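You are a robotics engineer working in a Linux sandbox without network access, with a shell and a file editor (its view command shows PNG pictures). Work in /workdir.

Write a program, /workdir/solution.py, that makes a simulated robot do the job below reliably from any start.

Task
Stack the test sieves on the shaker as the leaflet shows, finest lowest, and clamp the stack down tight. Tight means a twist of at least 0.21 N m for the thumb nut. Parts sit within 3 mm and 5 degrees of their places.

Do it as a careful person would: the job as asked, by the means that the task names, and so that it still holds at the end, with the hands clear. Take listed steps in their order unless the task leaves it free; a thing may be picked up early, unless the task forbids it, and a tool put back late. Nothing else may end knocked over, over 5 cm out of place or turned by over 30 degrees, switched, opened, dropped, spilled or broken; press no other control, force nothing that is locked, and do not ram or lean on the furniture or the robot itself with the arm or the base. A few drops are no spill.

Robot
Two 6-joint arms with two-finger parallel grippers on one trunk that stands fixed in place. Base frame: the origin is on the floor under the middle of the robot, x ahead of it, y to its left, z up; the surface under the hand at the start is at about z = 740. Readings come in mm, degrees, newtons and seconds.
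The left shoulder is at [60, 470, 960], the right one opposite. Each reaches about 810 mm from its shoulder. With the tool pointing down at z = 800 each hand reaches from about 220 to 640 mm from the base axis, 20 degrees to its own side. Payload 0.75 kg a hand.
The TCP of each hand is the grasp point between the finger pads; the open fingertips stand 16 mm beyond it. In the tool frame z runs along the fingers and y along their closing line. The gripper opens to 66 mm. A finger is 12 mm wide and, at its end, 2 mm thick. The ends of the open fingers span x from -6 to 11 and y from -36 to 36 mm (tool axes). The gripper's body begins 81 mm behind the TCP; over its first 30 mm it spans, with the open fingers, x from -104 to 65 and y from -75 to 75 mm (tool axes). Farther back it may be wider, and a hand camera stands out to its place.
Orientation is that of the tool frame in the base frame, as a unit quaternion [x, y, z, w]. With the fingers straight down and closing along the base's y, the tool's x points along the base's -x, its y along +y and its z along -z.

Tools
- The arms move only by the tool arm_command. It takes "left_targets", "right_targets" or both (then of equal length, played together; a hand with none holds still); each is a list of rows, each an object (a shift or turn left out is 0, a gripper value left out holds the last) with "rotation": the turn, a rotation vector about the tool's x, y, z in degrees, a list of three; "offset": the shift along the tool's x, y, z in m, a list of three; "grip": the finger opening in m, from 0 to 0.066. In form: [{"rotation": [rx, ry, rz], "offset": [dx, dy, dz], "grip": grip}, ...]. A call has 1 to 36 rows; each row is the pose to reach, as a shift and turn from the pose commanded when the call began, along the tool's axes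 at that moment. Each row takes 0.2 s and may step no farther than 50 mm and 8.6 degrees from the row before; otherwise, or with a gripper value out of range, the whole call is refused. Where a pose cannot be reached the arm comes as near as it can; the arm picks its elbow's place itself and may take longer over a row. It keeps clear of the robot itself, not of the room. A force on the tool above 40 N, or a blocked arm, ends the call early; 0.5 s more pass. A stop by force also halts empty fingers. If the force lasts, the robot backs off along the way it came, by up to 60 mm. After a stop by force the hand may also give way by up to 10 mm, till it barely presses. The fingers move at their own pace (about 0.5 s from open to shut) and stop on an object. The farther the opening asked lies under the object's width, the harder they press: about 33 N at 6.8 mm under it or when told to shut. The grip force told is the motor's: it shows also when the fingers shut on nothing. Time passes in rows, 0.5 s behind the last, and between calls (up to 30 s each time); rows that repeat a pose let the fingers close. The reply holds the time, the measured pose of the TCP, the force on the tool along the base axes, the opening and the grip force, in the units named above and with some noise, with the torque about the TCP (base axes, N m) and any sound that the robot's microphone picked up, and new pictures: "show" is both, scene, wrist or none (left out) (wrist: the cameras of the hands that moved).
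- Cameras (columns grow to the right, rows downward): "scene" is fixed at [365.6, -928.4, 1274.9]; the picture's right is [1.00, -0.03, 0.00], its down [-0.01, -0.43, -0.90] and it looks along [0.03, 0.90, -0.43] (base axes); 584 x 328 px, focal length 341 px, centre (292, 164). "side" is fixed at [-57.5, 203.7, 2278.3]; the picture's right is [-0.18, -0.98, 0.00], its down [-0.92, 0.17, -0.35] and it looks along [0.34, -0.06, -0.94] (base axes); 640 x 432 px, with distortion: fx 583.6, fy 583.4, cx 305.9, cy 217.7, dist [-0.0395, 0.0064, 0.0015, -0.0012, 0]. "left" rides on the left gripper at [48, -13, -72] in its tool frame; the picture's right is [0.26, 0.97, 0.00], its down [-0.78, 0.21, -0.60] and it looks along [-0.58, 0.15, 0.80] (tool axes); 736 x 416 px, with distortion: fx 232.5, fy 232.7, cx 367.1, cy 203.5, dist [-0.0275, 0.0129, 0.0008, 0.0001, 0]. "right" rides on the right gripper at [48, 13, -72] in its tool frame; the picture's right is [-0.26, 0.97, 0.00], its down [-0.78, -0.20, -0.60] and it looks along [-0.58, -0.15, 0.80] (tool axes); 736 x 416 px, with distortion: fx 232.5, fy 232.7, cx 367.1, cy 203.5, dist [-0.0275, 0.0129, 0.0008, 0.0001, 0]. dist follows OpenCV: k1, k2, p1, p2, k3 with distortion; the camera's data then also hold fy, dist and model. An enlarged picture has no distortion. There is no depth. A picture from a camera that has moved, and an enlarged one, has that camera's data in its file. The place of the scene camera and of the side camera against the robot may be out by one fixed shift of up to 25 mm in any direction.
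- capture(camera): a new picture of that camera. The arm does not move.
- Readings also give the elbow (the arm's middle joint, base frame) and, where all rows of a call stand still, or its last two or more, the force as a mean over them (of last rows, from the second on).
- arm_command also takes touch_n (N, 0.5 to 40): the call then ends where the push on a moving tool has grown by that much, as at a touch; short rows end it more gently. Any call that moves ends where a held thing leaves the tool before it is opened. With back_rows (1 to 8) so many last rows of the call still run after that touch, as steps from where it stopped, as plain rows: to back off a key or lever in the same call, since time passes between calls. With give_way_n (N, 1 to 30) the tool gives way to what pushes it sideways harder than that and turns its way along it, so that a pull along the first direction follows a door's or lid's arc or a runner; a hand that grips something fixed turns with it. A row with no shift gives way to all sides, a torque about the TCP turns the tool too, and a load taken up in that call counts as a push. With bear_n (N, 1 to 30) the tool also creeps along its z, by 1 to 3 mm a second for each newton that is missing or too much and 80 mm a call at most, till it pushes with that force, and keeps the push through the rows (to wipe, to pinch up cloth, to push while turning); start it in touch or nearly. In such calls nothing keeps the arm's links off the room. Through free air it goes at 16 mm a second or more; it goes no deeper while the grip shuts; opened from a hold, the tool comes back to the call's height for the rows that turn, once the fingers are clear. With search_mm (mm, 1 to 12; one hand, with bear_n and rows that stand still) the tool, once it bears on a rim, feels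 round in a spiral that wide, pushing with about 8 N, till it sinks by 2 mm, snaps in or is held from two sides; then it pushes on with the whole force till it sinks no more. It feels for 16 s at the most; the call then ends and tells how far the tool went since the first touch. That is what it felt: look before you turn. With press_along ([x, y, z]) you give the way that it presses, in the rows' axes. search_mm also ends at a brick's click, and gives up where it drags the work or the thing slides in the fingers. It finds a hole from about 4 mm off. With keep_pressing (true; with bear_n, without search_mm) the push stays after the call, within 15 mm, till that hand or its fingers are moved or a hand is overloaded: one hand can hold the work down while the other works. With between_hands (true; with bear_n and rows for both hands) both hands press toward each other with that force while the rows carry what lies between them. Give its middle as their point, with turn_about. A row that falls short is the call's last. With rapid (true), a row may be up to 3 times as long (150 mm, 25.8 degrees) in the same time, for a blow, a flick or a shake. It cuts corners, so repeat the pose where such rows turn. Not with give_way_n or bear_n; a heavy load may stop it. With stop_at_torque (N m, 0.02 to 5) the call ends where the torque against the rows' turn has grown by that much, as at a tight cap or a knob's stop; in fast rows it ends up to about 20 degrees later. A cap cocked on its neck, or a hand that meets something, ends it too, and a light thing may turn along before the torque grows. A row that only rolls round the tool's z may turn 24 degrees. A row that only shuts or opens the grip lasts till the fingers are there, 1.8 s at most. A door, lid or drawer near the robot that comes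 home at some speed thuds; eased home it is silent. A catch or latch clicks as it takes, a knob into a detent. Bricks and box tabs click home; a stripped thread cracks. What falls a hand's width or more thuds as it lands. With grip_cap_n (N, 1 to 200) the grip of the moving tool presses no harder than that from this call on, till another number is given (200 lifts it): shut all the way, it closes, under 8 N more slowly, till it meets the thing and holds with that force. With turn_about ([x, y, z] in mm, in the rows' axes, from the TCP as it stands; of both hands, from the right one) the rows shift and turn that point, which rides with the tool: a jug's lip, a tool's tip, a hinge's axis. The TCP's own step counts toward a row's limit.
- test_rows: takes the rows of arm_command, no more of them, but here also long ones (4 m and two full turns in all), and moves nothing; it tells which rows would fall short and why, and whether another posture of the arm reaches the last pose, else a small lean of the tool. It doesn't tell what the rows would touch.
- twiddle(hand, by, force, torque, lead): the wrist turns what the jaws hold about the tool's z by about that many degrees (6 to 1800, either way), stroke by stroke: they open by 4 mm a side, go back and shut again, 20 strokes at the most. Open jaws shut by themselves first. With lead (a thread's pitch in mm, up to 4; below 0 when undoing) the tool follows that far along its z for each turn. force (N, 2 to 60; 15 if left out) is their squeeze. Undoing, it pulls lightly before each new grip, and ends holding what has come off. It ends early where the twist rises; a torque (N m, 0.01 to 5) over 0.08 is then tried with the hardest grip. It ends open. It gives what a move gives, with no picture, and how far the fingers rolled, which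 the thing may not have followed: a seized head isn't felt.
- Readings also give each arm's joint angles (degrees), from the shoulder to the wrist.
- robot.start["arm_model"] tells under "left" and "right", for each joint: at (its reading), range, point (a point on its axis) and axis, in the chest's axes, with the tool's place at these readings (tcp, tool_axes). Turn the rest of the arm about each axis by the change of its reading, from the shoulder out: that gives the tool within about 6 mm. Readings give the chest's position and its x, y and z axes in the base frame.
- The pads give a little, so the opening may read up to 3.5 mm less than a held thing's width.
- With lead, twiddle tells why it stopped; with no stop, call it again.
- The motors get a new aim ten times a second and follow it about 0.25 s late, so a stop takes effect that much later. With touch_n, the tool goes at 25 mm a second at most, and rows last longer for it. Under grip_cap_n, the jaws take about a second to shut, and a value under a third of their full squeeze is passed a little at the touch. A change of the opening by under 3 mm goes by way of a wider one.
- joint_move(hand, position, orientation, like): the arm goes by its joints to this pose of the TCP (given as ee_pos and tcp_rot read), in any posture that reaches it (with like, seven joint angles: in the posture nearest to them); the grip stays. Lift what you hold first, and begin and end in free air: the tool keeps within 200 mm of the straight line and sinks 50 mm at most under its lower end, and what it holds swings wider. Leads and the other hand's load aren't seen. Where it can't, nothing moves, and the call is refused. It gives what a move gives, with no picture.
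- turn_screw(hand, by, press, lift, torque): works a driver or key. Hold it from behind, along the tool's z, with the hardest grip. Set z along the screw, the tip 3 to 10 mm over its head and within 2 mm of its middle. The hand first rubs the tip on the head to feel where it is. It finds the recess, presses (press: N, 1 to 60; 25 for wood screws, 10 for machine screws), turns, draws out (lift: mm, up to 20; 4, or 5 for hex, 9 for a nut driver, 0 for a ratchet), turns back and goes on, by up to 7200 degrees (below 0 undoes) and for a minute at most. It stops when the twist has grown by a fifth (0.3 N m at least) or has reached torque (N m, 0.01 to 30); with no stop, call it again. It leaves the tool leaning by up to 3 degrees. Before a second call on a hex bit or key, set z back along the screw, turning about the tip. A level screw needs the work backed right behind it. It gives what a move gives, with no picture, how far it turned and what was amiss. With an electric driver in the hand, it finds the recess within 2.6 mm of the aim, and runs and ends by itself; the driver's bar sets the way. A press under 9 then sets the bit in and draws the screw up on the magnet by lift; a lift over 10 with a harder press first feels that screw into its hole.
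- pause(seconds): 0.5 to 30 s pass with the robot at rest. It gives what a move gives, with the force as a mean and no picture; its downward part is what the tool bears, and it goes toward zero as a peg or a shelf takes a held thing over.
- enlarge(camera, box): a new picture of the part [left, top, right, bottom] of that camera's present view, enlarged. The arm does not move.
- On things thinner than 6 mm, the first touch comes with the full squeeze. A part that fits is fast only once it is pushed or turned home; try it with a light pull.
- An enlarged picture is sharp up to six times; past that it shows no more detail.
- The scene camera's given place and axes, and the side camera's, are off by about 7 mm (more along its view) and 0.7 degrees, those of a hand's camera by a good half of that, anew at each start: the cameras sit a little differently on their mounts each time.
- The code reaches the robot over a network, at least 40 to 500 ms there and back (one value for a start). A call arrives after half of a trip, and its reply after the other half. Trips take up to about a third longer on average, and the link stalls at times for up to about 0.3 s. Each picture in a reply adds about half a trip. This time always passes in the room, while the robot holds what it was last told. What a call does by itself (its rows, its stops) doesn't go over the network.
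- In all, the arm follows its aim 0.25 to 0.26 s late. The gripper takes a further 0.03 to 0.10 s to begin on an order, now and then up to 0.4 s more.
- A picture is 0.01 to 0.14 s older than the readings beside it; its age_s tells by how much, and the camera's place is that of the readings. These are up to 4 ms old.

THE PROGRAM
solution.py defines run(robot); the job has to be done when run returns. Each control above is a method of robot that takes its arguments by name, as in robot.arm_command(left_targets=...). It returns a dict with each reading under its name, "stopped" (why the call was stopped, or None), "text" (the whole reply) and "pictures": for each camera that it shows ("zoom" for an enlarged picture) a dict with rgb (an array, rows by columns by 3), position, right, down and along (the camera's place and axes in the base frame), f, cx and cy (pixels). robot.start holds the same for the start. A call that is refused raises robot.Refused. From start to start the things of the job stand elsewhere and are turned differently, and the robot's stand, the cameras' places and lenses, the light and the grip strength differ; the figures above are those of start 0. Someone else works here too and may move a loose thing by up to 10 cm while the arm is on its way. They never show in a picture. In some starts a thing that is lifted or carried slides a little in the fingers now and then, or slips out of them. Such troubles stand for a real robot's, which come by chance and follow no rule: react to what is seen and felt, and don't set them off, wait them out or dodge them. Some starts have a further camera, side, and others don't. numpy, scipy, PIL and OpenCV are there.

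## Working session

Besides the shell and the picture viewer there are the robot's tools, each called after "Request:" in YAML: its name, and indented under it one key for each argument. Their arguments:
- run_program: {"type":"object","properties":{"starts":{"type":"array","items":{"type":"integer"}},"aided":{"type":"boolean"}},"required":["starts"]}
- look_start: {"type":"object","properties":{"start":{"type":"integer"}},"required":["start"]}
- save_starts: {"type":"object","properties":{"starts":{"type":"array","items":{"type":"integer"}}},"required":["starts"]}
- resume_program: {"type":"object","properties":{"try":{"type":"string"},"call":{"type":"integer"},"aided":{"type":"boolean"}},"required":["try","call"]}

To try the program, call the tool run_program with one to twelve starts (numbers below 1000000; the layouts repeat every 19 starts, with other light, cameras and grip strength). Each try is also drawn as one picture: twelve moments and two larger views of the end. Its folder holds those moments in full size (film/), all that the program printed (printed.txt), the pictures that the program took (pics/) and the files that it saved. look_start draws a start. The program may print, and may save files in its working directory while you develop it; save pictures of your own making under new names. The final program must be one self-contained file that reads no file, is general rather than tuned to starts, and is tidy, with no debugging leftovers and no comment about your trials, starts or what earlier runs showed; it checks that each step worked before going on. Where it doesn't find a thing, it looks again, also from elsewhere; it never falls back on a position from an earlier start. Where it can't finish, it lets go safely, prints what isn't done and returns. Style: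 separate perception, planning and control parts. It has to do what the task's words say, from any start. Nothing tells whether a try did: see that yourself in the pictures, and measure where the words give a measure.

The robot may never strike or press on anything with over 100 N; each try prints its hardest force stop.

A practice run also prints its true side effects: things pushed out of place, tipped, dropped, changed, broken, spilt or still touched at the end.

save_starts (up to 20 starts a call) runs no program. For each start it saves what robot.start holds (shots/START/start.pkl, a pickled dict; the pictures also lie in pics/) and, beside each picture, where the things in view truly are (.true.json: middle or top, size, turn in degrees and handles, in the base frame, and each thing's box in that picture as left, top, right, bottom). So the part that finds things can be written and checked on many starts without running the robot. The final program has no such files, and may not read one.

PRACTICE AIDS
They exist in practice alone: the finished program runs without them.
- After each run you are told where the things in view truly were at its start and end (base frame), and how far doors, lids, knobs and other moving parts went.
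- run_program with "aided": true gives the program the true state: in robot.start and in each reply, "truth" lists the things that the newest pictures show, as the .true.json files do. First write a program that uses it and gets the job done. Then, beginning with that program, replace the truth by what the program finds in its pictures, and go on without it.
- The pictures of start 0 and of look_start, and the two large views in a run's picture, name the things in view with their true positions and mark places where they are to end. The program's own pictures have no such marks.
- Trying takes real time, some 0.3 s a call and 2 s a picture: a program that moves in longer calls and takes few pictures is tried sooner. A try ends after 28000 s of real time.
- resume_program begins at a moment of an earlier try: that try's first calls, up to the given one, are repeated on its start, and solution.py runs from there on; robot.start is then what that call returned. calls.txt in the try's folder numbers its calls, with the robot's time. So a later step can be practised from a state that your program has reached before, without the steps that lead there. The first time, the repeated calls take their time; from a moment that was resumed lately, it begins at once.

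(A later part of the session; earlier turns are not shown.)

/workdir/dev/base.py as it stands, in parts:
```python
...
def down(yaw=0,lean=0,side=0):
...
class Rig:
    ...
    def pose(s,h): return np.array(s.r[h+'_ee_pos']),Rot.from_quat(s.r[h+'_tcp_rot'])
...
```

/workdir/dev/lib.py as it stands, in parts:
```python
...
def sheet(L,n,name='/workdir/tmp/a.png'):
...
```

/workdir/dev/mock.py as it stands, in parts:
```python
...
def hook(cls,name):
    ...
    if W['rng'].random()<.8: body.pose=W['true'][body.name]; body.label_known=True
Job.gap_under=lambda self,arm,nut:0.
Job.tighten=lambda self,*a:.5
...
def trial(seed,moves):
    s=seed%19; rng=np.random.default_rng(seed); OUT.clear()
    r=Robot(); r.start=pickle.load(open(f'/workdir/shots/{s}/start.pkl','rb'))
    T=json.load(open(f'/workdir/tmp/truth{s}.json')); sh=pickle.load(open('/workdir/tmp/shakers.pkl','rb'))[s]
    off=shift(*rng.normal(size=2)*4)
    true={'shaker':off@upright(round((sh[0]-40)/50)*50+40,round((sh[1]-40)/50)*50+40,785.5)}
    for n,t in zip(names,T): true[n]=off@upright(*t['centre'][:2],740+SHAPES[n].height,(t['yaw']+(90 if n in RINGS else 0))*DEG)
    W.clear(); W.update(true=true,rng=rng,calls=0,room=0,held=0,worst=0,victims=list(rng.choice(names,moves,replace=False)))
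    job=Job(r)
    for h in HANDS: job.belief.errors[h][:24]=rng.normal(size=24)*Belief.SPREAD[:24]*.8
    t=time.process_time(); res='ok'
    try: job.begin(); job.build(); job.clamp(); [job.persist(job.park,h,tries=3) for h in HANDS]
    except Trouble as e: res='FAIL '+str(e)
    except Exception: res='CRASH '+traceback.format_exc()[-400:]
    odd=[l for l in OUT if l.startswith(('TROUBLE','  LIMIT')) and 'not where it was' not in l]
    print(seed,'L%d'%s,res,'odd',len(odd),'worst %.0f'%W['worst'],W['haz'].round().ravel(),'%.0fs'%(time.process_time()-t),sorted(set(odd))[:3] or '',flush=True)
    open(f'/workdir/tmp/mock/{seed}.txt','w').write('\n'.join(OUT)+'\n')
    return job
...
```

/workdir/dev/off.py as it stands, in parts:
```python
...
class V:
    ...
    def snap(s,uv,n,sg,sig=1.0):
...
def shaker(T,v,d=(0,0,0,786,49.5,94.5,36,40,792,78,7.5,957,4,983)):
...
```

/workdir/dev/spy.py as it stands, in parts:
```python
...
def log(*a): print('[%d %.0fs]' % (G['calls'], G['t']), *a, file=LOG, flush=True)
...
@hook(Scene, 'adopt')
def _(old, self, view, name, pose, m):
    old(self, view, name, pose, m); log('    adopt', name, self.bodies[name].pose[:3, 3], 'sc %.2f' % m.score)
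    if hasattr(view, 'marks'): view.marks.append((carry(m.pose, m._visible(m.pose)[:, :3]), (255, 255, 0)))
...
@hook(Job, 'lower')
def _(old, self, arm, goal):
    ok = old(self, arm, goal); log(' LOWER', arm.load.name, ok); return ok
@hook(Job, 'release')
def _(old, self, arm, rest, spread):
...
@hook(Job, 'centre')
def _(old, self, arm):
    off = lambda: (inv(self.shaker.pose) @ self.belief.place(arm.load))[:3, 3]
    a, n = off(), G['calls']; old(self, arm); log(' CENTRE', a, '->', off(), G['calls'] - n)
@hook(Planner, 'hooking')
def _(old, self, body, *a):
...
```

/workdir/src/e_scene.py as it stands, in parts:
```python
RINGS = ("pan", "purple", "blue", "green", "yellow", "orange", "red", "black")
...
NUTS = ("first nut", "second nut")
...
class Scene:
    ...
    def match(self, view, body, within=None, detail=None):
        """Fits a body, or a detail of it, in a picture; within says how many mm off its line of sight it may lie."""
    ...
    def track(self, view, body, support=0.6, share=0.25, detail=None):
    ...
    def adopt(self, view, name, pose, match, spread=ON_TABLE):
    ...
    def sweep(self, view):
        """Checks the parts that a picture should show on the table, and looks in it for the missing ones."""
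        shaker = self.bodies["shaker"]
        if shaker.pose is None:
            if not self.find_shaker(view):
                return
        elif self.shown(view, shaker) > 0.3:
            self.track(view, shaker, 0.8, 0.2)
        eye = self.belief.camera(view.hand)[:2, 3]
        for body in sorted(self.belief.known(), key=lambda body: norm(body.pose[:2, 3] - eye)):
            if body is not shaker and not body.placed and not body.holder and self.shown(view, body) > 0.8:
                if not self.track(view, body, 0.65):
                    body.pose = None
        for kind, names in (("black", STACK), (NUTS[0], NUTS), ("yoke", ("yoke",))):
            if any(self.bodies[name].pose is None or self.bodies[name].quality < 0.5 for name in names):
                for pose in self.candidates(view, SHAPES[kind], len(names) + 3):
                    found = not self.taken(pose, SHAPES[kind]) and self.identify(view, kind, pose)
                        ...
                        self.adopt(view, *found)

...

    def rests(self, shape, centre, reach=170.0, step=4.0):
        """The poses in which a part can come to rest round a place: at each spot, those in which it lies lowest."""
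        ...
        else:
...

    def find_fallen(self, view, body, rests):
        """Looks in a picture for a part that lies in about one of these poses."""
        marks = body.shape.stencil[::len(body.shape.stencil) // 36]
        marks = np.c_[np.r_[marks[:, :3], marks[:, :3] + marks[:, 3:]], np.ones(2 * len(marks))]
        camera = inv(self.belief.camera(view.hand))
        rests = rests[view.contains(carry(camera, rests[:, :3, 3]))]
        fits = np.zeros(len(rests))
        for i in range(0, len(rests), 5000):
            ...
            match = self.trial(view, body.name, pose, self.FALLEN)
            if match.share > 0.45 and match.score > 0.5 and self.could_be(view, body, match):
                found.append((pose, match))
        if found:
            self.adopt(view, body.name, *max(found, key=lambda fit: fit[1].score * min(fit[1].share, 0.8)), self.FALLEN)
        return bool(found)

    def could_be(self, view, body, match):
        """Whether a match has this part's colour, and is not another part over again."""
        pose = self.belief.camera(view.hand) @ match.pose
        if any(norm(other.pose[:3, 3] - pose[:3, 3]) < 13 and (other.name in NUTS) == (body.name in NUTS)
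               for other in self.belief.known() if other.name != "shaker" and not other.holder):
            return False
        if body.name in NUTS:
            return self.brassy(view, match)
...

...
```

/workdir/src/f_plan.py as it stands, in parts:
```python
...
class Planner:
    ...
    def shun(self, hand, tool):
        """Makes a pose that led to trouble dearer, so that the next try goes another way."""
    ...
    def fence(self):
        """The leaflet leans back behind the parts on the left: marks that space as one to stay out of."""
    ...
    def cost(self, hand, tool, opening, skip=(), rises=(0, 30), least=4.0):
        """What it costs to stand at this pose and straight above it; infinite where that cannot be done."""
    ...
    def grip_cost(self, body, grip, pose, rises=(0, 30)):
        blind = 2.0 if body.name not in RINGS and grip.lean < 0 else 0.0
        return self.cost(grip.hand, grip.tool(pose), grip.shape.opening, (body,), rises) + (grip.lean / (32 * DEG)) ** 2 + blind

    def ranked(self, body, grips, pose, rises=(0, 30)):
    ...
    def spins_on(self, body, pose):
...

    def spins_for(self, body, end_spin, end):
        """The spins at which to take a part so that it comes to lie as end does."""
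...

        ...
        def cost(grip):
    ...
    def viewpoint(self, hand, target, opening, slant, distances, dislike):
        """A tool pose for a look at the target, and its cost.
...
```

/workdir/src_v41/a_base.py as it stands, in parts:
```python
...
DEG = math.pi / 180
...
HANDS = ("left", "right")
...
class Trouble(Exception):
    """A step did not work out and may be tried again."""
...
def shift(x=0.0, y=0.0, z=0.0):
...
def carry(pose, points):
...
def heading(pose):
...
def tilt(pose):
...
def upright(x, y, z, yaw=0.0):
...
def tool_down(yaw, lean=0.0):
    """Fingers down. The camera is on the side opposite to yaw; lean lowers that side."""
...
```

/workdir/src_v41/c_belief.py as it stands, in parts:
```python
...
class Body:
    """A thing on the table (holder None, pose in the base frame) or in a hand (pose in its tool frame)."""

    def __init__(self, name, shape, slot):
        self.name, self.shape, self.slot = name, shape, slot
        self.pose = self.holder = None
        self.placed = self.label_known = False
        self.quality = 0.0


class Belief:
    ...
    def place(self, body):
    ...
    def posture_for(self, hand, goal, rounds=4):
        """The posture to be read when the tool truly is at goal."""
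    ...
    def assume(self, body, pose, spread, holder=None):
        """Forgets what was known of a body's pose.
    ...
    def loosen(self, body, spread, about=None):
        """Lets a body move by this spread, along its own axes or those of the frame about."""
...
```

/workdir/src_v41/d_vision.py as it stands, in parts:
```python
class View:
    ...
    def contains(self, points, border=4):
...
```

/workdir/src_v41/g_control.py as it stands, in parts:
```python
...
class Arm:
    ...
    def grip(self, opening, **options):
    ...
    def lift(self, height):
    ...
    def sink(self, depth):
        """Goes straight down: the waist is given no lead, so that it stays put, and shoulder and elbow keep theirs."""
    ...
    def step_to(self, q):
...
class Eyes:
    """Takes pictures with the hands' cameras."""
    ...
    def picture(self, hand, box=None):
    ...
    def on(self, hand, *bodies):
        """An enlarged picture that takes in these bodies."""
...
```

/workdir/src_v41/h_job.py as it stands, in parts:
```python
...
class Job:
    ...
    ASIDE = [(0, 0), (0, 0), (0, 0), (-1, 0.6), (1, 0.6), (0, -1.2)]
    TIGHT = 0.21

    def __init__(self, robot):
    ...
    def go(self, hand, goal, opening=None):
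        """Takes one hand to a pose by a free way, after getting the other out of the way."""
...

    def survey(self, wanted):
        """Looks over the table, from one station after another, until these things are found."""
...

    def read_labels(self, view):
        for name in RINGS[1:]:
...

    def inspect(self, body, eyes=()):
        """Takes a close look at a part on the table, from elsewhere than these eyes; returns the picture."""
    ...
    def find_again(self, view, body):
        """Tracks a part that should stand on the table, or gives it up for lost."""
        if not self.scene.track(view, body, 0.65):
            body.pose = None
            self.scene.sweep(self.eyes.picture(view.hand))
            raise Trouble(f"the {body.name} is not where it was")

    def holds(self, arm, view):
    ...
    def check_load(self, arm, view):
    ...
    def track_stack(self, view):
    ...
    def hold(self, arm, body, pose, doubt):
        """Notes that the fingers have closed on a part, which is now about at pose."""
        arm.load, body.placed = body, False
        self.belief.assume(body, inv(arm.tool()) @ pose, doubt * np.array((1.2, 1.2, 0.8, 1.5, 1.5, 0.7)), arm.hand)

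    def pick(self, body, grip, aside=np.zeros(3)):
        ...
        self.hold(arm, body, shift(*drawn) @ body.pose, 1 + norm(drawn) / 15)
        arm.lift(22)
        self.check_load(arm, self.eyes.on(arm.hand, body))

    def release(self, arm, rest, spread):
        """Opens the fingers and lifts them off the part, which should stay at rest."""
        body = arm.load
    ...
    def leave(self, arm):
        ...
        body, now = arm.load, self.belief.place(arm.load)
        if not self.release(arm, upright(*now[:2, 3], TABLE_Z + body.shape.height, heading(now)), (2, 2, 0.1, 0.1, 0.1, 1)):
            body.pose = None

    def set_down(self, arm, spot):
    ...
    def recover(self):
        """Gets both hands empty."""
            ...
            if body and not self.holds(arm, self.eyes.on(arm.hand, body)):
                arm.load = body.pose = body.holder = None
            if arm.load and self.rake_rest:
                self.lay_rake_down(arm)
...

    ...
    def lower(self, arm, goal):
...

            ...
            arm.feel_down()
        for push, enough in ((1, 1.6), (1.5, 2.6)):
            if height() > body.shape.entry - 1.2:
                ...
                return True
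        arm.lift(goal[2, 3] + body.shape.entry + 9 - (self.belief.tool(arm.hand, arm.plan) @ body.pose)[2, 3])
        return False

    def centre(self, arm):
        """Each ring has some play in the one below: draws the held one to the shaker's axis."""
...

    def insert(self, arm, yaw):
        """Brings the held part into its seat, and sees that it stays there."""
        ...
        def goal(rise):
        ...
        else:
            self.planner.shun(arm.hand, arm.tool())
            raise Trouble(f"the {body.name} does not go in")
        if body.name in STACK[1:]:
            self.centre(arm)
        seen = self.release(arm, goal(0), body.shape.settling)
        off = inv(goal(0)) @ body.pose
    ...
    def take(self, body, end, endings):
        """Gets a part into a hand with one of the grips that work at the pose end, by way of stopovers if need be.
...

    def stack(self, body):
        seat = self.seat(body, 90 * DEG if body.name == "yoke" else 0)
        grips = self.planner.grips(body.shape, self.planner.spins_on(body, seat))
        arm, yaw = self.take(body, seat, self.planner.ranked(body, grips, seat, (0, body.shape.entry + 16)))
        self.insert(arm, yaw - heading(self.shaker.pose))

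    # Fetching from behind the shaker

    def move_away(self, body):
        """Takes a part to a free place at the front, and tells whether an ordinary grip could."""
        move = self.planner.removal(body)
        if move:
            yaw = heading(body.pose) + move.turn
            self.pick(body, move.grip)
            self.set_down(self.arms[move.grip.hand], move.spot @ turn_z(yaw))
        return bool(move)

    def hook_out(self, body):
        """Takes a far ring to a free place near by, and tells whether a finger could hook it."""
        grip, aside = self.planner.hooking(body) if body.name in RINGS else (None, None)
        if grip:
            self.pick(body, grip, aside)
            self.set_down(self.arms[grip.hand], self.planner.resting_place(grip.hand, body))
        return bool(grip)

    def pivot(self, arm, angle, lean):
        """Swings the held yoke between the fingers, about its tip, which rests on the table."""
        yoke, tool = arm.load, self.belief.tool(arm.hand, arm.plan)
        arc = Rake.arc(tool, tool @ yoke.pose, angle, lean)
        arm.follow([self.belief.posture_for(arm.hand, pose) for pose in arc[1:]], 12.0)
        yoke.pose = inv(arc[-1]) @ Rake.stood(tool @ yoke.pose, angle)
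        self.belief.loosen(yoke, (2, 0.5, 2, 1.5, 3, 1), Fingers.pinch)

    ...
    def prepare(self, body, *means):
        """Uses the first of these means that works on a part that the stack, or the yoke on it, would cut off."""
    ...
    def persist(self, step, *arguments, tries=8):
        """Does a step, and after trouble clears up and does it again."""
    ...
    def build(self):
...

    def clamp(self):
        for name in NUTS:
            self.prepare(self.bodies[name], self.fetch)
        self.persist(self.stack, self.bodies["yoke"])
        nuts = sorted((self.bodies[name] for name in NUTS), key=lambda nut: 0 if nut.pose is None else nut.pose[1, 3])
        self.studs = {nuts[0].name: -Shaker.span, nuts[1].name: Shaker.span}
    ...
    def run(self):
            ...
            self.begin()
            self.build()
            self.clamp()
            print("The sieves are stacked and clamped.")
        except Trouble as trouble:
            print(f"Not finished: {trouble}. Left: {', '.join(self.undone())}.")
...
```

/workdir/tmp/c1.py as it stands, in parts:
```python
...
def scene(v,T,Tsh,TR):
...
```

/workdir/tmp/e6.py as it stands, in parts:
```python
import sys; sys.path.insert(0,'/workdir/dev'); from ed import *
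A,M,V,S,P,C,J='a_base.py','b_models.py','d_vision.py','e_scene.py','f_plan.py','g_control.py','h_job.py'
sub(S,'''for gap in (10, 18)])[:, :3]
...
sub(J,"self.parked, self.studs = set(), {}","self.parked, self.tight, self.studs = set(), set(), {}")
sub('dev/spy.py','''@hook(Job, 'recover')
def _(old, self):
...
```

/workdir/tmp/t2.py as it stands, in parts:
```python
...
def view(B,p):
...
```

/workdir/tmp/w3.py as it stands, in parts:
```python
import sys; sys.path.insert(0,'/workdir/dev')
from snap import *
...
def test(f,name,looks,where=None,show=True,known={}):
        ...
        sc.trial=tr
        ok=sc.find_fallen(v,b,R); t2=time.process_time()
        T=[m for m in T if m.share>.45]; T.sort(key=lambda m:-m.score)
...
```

View /workdir/tmp/a.png

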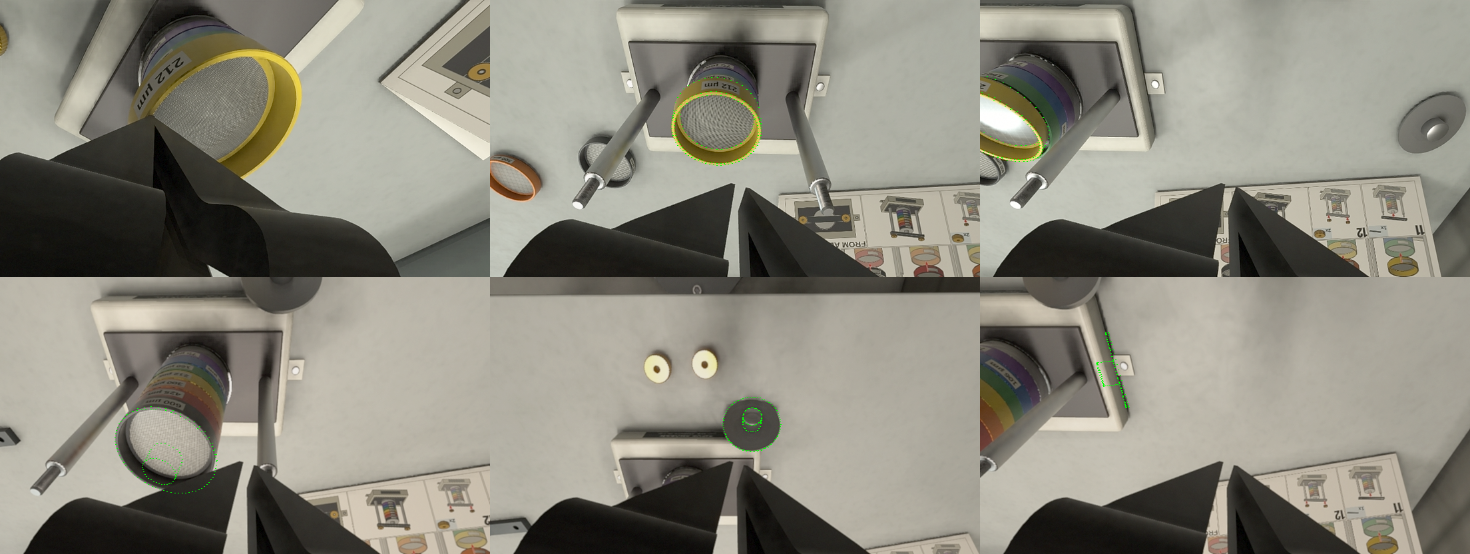

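```bash
cd /workdir; python - <<'E'
import sys; sys.path.insert(0,'/workdir/dev'); from ed import *
sub('e_scene.py','''        camera = inv(self.belief.camera(view.hand))
        rests = rests[view.contains(carry(camera, rests[:, :3, 3]))]
''','''        eye = self.belief.camera(view.hand)
        camera, sight = inv(eye), eye[:3, 3] - rests[:, :3, 3]
        rests = rests[view.contains(carry(camera, rests[:, :3, 3])) & ((sight * rests[:, :3, 2]).sum(1) > 0.45 * norm(sight, axis=1))]
''')
sub('e_scene.py','''        if any(norm(other.pose[:3, 3] - pose[:3, 3]) < 13 and (other.name in NUTS) == (body.name in NUTS)
               for other in self.belief.known() if other.name != "shaker" and not other.holder):
            return False
''','''        middle = carry(pose, np.array([0, 0, -body.shape.height / 2]))
        if any(norm(carry(other.pose, np.array([0, 0, -other.shape.height / 2])) - middle) < 11
               and (other.name in NUTS) == (body.name in NUTS) for other in self.belief.known() if not other.holder):
            return False
''')
E
cat > tmp/w4.py <<'E'
import sys; sys.path.insert(0,'/workdir/tmp')
from w3 import *
L=[]
for f in sys.argv[2:]:
    known={}
    for l in open(f'/workdir/runs/{f}/log.txt'):
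        m=re.search(r'DROP (.*) from \[(.*?)\] looks (\d+)',l)
        if not m: continue
        name,n=m.group(1),int(m.group(3)); v,B,d=snap(f,n-3); at=carry(B.bodies['shaker'].pose,np.array(m.group(2).split(),float))
        ims,best=test(f,name,[n-3,n-2,n-1],at[:2],known=known)
        if best and best[0]>.45: known[name]=best[1]
        L+=[cv2.resize(i,(330,186)) for i in ims]
sheet(L,6,sys.argv[1])
E
(python tmp/w4.py tmp/a.png 042_start0 042_start2 > tmp/m1.txt & python tmp/w4.py tmp/b.png 042_start4 042_start1 > tmp/m2.txt; wait); cat tmp/m1.txt tmp/m2.txt | cut -c8-
```

```text
start0 22 blue 21395 3.5+0.5s False  |  0.48
start0 23 blue 21363 3.2+2.1s [392. 115. 771.] tilt 40 q 0.64  |  0.73 0.72 0.66 0.53 0.51
start0 24 blue 21363 3.2+2.0s [389. 112. 768.] tilt 8 q 0.36  |  0.73 0.69 0.68 0.51 0.40
start0 28 green 19406 3.1+0.0s False  |  
start0 29 green 19372 3.1+1.9s False  |  0.51 0.49 0.47 0.45 0.45
start0 30 green 19496 3.5+1.1s False  |  0.57 0.49 0.46 0.45 0.41
start0 34 yellow 20563 3.4+1.9s False  |  0.43 0.42 0.41 0.33 0.24
start0 35 yellow 20491 3.4+1.9s [626. 284. 752.] tilt 2 q 0.35  |  0.75 0.70 0.69 0.69 0.43
start0 36 yellow 20495 3.1+2.1s [632. 287. 747.] tilt 1 q 0.64  |  0.72 0.71 0.64 0.62 0.61
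start0 40 orange 20848 3.3+0.0s False  |  
start0 41 orange 20780 3.2+2.0s False  |  0.53 0.47 0.47 0.42 0.41
start0 42 orange 20780 3.3+2.1s False  |  0.76 0.76 0.76 0.74 0.64
start0 46 red 20551 3.0+1.6s [468. 272. 773.] tilt 1 q 0.38  |  0.75 0.48 0.46 0.23 0.13
start0 47 red 20511 3.2+2.1s [348. 121. 771.] tilt 1 q 0.58  |  0.61 0.55 0.43 0.43 0.43
start0 48 red 20511 3.3+1.9s [343. 118. 776.] tilt 2 q 0.59  |  0.60 0.49 0.49 0.48 0.45
start0 52 black 21789 3.0+1.7s [306.  65. 760.] tilt 26 q 0.25  |  0.51 0.49
start0 53 black 21771 3.1+1.8s False  |  0.44 0.41 0.41 0.39 0.38
start0 54 black 21771 3.4+2.0s [304.  71. 753.] tilt 1 q 0.51  |  0.71 0.50 0.48 0.48 0.47
start0 58 cover 28683 2.2+1.0s False  |  0.11 0.09 0.07
start0 59 cover 28783 2.3+1.5s [509. 395. 754.] tilt 1 q 0.66  |  0.68 0.37 0.37 0.37 0.32
start0 60 cover 28765 2.1+1.9s [632. 286. 758.] tilt 19 q 0.47  |  0.64 0.62 0.60 0.56 0.55
start2 14 first nut 120131 1.3+1.8s [314. 206. 768.] tilt 1 q 0.51  |  0.70 0.39 0.36 0.35 0.35
start2 15 first nut 120074 1.1+1.7s [306. 106. 749.] tilt 0 q 0.62  |  0.86 0.85 0.84 0.46 0.41
start2 16 first nut 120074 1.1+1.6s [311. 110. 741.] tilt 5 q 0.67  |  0.84 0.81 0.73 0.42 0.41
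start2 20 second nut 123640 1.4+1.7s [315. 304. 768.] tilt 1 q 0.54  |  0.72 0.72 0.72 0.69 0.49
start2 21 second nut 123411 1.1+1.6s False  |  0.49 0.46 0.44 0.42 0.42
start2 22 second nut 123407 1.1+1.6s False  |  0.39 0.36 0.36 0.35 0.33
start2 26 purple 22359 3.2+1.9s False  |  0.41 0.35 0.21 0.20 0.19
start2 27 purple 22401 3.4+1.7s False  |  0.49 0.49 0.43 0.43 0.42
start2 28 purple 22348 3.2+1.2s False  |  0.50 0.38 0.35 0.30 0.22
start2 32 blue 22781 3.1+0.7s False  |  0.14
start2 33 blue 22741 3.0+1.3s False  |  0.41 0.39 0.29 0.28 0.28
start2 34 blue 22748 3.5+1.5s False  |  0.43 0.35 0.34 0.32 0.30
start2 38 yellow 22070 3.0+1.6s False  |  0.19 0.11 0.10 0.05
start2 39 yellow 22073 3.1+1.3s False  |  0.44 0.43 0.40 0.38 0.29
start2 40 yellow 22080 3.4+0.9s False  |  0.70 0.69 0.67 0.40 0.38
start2 44 orange 22739 3.2+0.0s False  |  
start2 45 orange 22721 3.1+1.6s False  |  0.51 0.51 0.42 0.42 0.42
start2 46 orange 22725 3.2+1.3s False  |  0.34 0.29 0.27 0.27 0.27
start2 50 red 18974 3.1+0.0s False  |  
start2 51 red 18968 3.3+1.3s False  |  0.37 0.36 0.35 0.35 0.33
start2 52 red 18972 3.2+1.5s False  |  0.46 0.40 0.37 0.36 0.32
start2 56 black 14978 3.0+1.2s [514. -40. 745.] tilt 18 q 0.34  |  0.52 0.52 0.52 0.50 0.50
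start2 57 black 14991 3.4+1.8s [330.  20. 747.] tilt 1 q 0.58  |  0.58 0.55 0.54 0.45 0.42
start2 58 black 14991 3.0+1.6s [338.  19. 735.] tilt 2 q 0.54  |  0.58 0.57 0.56 0.51 0.47
start2 62 cover 25105 2.1+0.0s False  |  
start2 63 cover 25098 2.2+1.4s [464. 189. 837.] tilt 2 q 0.27  |  0.51 0.50 0.44 0.41 0.37
start2 64 cover 25114 2.1+1.5s False  |  0.34 0.33 0.32 0.31 0.30
start4 8 first nut 129054 1.4+1.4s [ 485. -156.  767.] tilt 1 q 0.54  |  0.71 0.55 0.49 0.48 0.43
start4 9 first nut 129315 1.2+1.9s False  |  0.50 0.47 0.36 0.36 0.35
start4 10 first nut 129315 1.2+2.1s False  |  0.50 0.42 0.42 0.40 0.38
start4 16 pan 21097 3.2+0.3s False  |  
start4 17 pan 21157 3.4+1.8s False  |  0.74 0.69 0.44 0.44 0.40
start4 18 pan 21112 3.1+1.9s False  |  0.60 0.49 0.47 0.46 0.45
start4 22 purple 20048 3.3+1.7s False  |  0.50 0.46 0.44 0.34 0.14
start4 23 purple 20048 3.2+1.7s [298.  43. 752.] tilt 0 q 0.59  |  0.71 0.69 0.68 0.38 0.37
start4 24 purple 20048 3.2+1.6s [297.  43. 753.] tilt 0 q 0.52  |  0.78 0.75 0.44 0.42 0.42
start4 30 green 21339 3.2+2.0s False  |  0.46 0.45 0.43 0.41 0.40
start4 31 green 21332 3.4+1.8s [302.  12. 769.] tilt 25 q 0.54  |  0.54 0.41 0.32 0.31 0.29
start4 32 green 21332 3.2+1.8s [302.   8. 763.] tilt 27 q 0.42  |  0.54 0.53 0.53 0.44 0.43
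start4 36 yellow 18050 3.2+1.6s False  |  0.45 0.44 0.43 0.41 0.41
start4 37 yellow 18038 3.1+1.7s [455. 193. 765.] tilt 27 q 0.72  |  0.82 0.61 0.48 0.44 0.41
start4 38 yellow 18064 3.3+1.4s [455. 193. 766.] tilt 27 q 0.51  |  0.83 0.80 0.79 0.63 0.48
start4 42 orange 21104 3.2+0.0s False  |  
start4 43 orange 21141 3.1+2.3s [357. 127. 760.] tilt 17 q 0.71  |  0.71 0.69 0.68 0.68 0.68
start4 44 orange 21141 3.5+2.4s [356. 126. 761.] tilt 16 q 0.72  |  0.72 0.70 0.70 0.70 0.47
start4 48 red 22657 3.4+2.0s [452. 245. 767.] tilt 16 q 0.26  |  0.51 0.50 0.46 0.38 0.35
start4 49 red 22657 3.4+2.1s [377.  30. 752.] tilt 0 q 0.67  |  0.71 0.68 0.66 0.52 0.47
start4 50 red 22657 3.2+2.4s [376.  30. 752.] tilt 1 q 0.69  |  0.82 0.67 0.66 0.63 0.49
start4 54 black 23362 3.2+1.8s False  |  0.16 0.13 0.12 0.11 0.08
start4 55 black 23366 3.2+1.9s False  |  0.55 0.51 0.50 0.48 0.48
start4 56 black 23355 3.2+1.7s False  |  0.68 0.67 0.43 0.41 0.39
start4 60 cover 31362 2.0+0.0s False  |  
start4 61 cover 31362 2.1+1.9s False  |  0.49 0.46 0.44 0.43 0.42
start4 62 cover 31356 2.1+1.7s False  |  0.49 0.47 0.47 0.44 0.44
start1 32 first nut 126605 1.1+1.2s [375. -10. 769.] tilt 1 q 0.56  |  0.75 0.35 0.29 0.27
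start1 33 first nut 126618 1.1+1.8s False  |  0.44 0.36 0.34 0.32 0.32
start1 34 first nut 126618 1.2+1.6s False  |  0.33 0.33 0.31 0.29 0.29
start1 38 second nut 126723 1.2+2.0s [353. 113. 768.] tilt 0 q 0.59  |  0.75 0.74 0.73 0.70 0.40
start1 39 second nut 126723 1.3+1.7s [526. 244. 766.] tilt 34 q 0.53  |  0.53 0.53 0.48 0.45 0.43
start1 40 second nut 126723 1.1+1.6s False  |  0.56 0.48 0.44 0.41 0.39
start1 44 green 19172 3.2+2.0s False  |  0.17 0.11 0.10 0.08 0.08
start1 45 green 19184 3.0+1.1s False  |  0.33 0.27 0.27 0.25 0.03
start1 46 green 19184 3.4+1.7s False  |  0.44 0.39 0.38 0.37 0.36
start1 50 yellow 18538 3.1+1.8s False  |  0.44 0.42 0.40 0.37 0.34
start1 51 yellow 18513 3.0+1.3s False  |  0.41 0.33 0.28 0.26 0.26
start1 52 yellow 18513 3.1+1.2s False  |  0.12 0.11 0.10
start1 56 orange 21436 3.3+0.0s False  |  
start1 57 orange 21518 3.1+1.3s False  |  0.49 0.36 0.33 0.32 0.30
start1 58 orange 21563 3.3+1.2s False  |  0.46 0.26 0.25 0.17 0.15
start1 62 red 18901 3.3+1.6s False  |  
start1 63 red 18900 3.1+1.1s False  |  0.26 0.26 0.23 0.19 0.09
start1 64 red 18900 3.0+1.7s [417. 108. 808.] tilt 0 q 0.44  |  0.77 0.77 0.76 0.59 0.42
start1 68 black 17408 3.1+1.8s False  |  0.45 0.42 0.31 0.17 0.16
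start1 69 black 17386 3.2+1.6s False  |  0.41 0.36 0.35 0.34 0.28
start1 70 black 17414 3.2+1.5s False  |  0.29 0.29 0.24 0.20 0.19
start1 74 cover 35598 2.1+0.0s False  |  
start1 75 cover 35598 2.1+1.7s [347.  33. 753.] tilt 0 q 0.79  |  0.79 0.43 0.42 0.40 0.38
start1 76 cover 35586 2.2+1.6s [373. 127. 772.] tilt 68 q 0.46  |  0.86 0.77 0.57 0.54 0.51
```

```bash
cd /workdir; python - <<'E'
import sys; sys.path.insert(0,'/workdir/dev'); from ed import *
sub('c_belief.py','''    """A thing on the table (holder None, pose in the base frame) or in a hand (pose in its tool frame)."""
''','''    """A thing on the table (holder None, pose in the base frame) or in a hand (pose in its tool frame).

    A part that left the hand by mishap may lie anyhow: fell is the pose that it fell from, and
    sightings are the places where it has seemed to lie since.
    """
''')
sub('c_belief.py','''        self.pose = self.holder = None
        self.placed = self.label_known = False
        self.quality = 0.0
''','''        self.pose = self.holder = self.fell = None
        self.placed = self.label_known = False
        self.quality, self.sightings = 0.0, []

    def lose(self, fell):
        self.pose = self.holder = None
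        self.fell = fell
''')
sub('e_scene.py','''    def rests(self, shape, centre, reach=170.0, step=4.0):''','''    def rests(self, shape, centre, reach=200.0, step=4.0):''')
sub('e_scene.py','''    def find_fallen(self, view, body, rests):
        """Looks in a picture for a part that lies in about one of these poses."""
''','''    def find_fallen(self, view, body, rests, least):
        """Looks in a picture for a part that lies in about one of these poses, and fits with at least this score."""
''')
sub('e_scene.py','''            if match.share > 0.45 and match.score > 0.5 and self.could_be(view, body, match):
                found.append((pose, match))
        if found:
            self.adopt(view, body.name, *max(found, key=lambda fit: fit[1].score * min(fit[1].share, 0.8)), self.FALLEN)
        return bool(found)
''','''            score = match.score - sum(0.07 for place in body.sightings if norm(place - carry(eye, match.pose[:3, 3])) < 15)
            if match.share > 0.55 and score > least and self.could_be(view, body, match):
                found.append((score * min(match.share, 0.8), pose, match))
        if found:
            self.adopt(view, body.name, *max(found, key=lambda fit: fit[0])[1:], self.FALLEN)
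            body.sightings.append(body.pose[:3, 3])
        return bool(found)
''')
sub('f_plan.py','''        return self.cost(grip.hand, grip.tool(pose), grip.shape.opening, (body,), rises) + (grip.lean / (32 * DEG)) ** 2 + blind
''','''        tool = grip.tool(pose)
        askew = (tool[2, 1] / 0.2) ** 2
        return self.cost(grip.hand, tool, grip.shape.opening, (body,), rises) + (grip.lean / (32 * DEG)) ** 2 + blind + askew
''')
cut('h_job.py','    def survey(self, wanted):','    def read_labels','''    def tour(self, stations):
        """Yields pictures of the table, taken from one station after another."""
        for (swing, farther), (hand, x, y, lean) in itertools.product(self.ROUNDS, stations):
            pose = shift(x, y, 1060 - lean) @ tool_down(self.SIDE[hand] * swing * DEG, (lean + farther) * DEG)
            if self.planner.cost(hand, pose, 4, rises=(0,)) < math.inf:
                self.go(hand, pose, 4)
                yield self.eyes.picture(hand, Eyes.AHEAD)

    def search(self, body, least):
        """Looks for a part that has fallen, from the stations near by, and then from a second side."""
        if body.pose is not None or body.fell is None:
            return
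        x, y = body.fell[:2, 3]
        rests = np.r_[self.scene.rests(body.shape, (x, y)), [body.fell]]
        for view in self.tour(sorted(self.STATIONS, key=lambda at: math.hypot(at[1] + 6 * at[3] - x, at[2] - y))[:4]):
            self.scene.track(view, self.shaker, 0.8, 0.2)
            if self.scene.find_fallen(view, body, rests, least):
                self.inspect(body, [self.belief.camera(view.hand)[:3, 3]])
                return

    def survey(self, wanted):
        """Looks over the table until these things are found."""
        for body in wanted:
            self.search(body, 0.63)
        views = self.tour(self.STATIONS)
        while any(body.pose is None for body in wanted) and (view := next(views, None)):
            self.scene.sweep(view)
            self.read_labels(view)
            if self.shaker.pose is not None:
                self.planner.fence()
        for body in wanted:
            self.search(body, 0.53)
            if body.pose is None:
                raise Trouble(f"the {body.name} is not to be seen")

''')
sub('h_job.py','''        if not self.scene.track(view, body, 0.65):
            body.pose = None
            self.scene.sweep(self.eyes.picture(view.hand))
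''','''        if not self.scene.track(view, body, 0.65):
            body.pose = None
            if body.fell is None:
                self.scene.sweep(self.eyes.picture(view.hand))
''')
sub('h_job.py','''        arm.load, body.placed = body, False
''','''        arm.load, body.placed, body.fell = body, False, None
''')
sub('h_job.py','''        arm.lift(22)
        self.check_load(arm, self.eyes.on(arm.hand, body))

    def release''','''        arm.lift(22)
        self.check_load(arm, self.eyes.on(arm.hand, body))
        body.sightings.clear()

    def release''')
sub('h_job.py','''(2, 2, 0.1, 0.1, 0.1, 1)):
            body.pose = None
''','''(2, 2, 0.1, 0.1, 0.1, 1)):
            body.lose(now)
''')
sub('h_job.py','''                arm.load = body.pose = body.holder = None
''','''                body.lose(self.belief.place(body))
                arm.load = None
''')
cut('h_job.py','''        for push, enough in ((1, 1.6), (1.5, 2.6)):''','''        arm.lift(goal[2, 3]''','''        for push, enough in body.shape.pushes:
            if height() > body.shape.entry - 1.2:
                break
            if height() + push > 1.5:
                arm.sink(height() + push)
            if height() < enough:
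                return True
''')
cut('h_job.py','''    def centre(self, arm):''','''    def insert''','''    def centre(self, arm, goal):
        """Each ring has some play in the one below: draws the held one to the shaker's axis, and keeps it down."""
        for _ in range(4):
            off = (inv(self.shaker.pose) @ self.belief.place(arm.load))[:2, 3]
            height = self.belief.place(arm.load)[2, 3] - goal[2, 3]
            if norm(off) < 1.0 and height < 2.6:
                break
            way = -self.shaker.pose[:3, :2] @ off * min(1, 1.5 / norm(off)) - (0, 0, max(0, height - 0.5))
            arm.step_to(self.belief.posture_for(arm.hand, shift(*way) @ self.belief.tool(arm.hand, arm.plan)))

''')
sub('h_job.py','''            self.centre(arm)
''','''            self.centre(arm, goal(0))
''')
sub('h_job.py','''            self.planner.shun(arm.hand, arm.tool())
            raise Trouble(f"the {body.name} does not sit in its place")
''','''            self.planner.shun(arm.hand, arm.tool())
            body.lose(body.pose)
            raise Trouble(f"the {body.name} does not sit in its place")
''')
cut('h_job.py','''    def stack(self, body):''','''    # Fetching from behind''','''    def stack(self, body):
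        seat = self.seat(body, 90 * DEG if body.name == "yoke" else 0)
        arm, yaw = self.take(body, seat, self.planner.seat_grips(body, seat))
        self.insert(arm, yaw - heading(self.shaker.pose))

    def unstack(self, body):
        """Takes the top part off the shaker and puts it on the table."""
        if body.placed:
            body.placed, body.fell = False, body.pose
        if body.fell is not None:
            self.survey([body])
            grips = self.planner.seat_grips(body, body.pose)
            if not grips:
                raise Trouble(f"the {body.name} cannot be taken off")
            self.pick(body, grips[0][1])
            self.recover()

    def drift(self):
        """Looks from both sides how far the top of the stack stands off the shaker's axis."""
        cover, sieve = self.bodies["cover"], self.bodies[RINGS[-1]]
        self.belief.loosen(cover, (2.5, 2.5, 0, 0, 0, 0))
        self.belief.loosen(sieve, (2.5, 2.5, 0, 0, 0, 0))
        for hand in HANDS:
            _, tool = self.planner.viewpoint(hand, cover.pose[:3, 3], 66, 55 * DEG, (210, 260, 330), lambda eye: 0)
            if tool is not None:
                self.go(hand, tool, 66)
                self.track_stack(self.eyes.on(hand, cover, self.bodies["yoke"]))
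        under = upright(*cover.pose[:2, 3], sieve.pose[2, 3], heading(sieve.pose))
        self.belief.assume(sieve, under, (0.6, 0.6, 0.1, 0.1, 0.1, 0.3))
        return norm((inv(self.shaker.pose) @ cover.pose)[:2, 3])

''')
sub('f_plan.py','''    def spins_for(self''','''    def seat_grips(self, body, seat):
        """The grips that can put a part into its seat, cheapest first."""
        return self.ranked(body, self.grips(body.shape, self.spins_on(body, seat)), seat, (0, body.shape.entry + 16))

    def spins_for(self''')
sub('h_job.py','''    def clamp(self):
        for name in NUTS:
            self.prepare(self.bodies[name], self.fetch)
        self.persist(self.stack, self.bodies["yoke"])
''','''    def bridge(self):
        """Puts the yoke on. If the stack then leans, takes the yoke off again and sets the cover anew."""
        cover, yoke = self.bodies["cover"], self.bodies["yoke"]
        for name in NUTS:
            self.prepare(self.bodies[name], self.fetch)
        self.persist(self.stack, yoke)
        for limit in self.DRIFTS:
            if self.persist(self.drift) < limit:
                return
            self.persist(self.unstack, yoke)
            cover.placed, cover.fell = False, cover.pose
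            self.persist(self.stack, cover)
            self.persist(self.stack, yoke)

    def clamp(self):
''')
sub('h_job.py','''            self.build()
            self.clamp()
''','''            self.build()
            self.bridge()
            self.clamp()
''')
sub('h_job.py','''    TIGHT = 0.21
''','''    DRIFTS, TIGHT = (2.2, 2.4, 2.6), 0.21
''')
sub('dev/spy.py','''def _(old, self, arm):
    off = lambda: (inv(self.shaker.pose) @ self.belief.place(arm.load))[:3, 3]
    a, n = off(), G['calls']; old(self, arm);''','''def _(old, self, arm, goal):
    off = lambda: (inv(self.shaker.pose) @ self.belief.place(arm.load))[:3, 3] - (0, 0, goal[2, 3] - self.shaker.pose[2, 3])
    a, n = off(), G['calls']; old(self, arm, goal);''')
sub('dev/spy.py','''@hook(Planner, 'hooking')''','''@hook(Job, 'drift')
def _(old, self):
    r = old(self); log(' DRIFT %.1f' % r, (inv(self.shaker.pose) @ self.bodies['cover'].pose)[:2, 3]); return r
@hook(Scene, 'find_fallen')
def _(old, self, view, body, rests, least):
    r = old(self, view, body, rests, least)
    if r: log(' FALLEN', body.name, carry(body.pose, np.array([0, 0, -body.shape.height / 2])), 'tilt %.0f' % (tilt(body.pose) / DEG), least)
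    return r
@hook(Planner, 'hooking')''')
sub('dev/spy.py','''def _(old, self, view, name, pose, m):
    old(self, view, name, pose, m);''','''def _(old, self, view, name, pose, m, *a):
    old(self, view, name, pose, m, *a);''')
sub('dev/mock.py','job.build(); job.clamp()','job.build(); job.bridge(); job.clamp()')
sub('dev/mock.py','Job.gap_under=','Scene.find_fallen=lambda *a:False\nJob.gap_under=')
E
grep -n "def test" tmp/w3.py; sed -i 's/ok=sc.find_fallen(v,b,R)/b.sightings=[]; ok=sc.find_fallen(v,b,R,.55)/' tmp/w3.py; python dev/mock.py 3 4 1
```

```text
4:def test(f,name,looks,where=None,show=True,known={}):
3 L3 ok odd 0 worst 5 [7919. 3300. 7881. 1586.] 68s 
```

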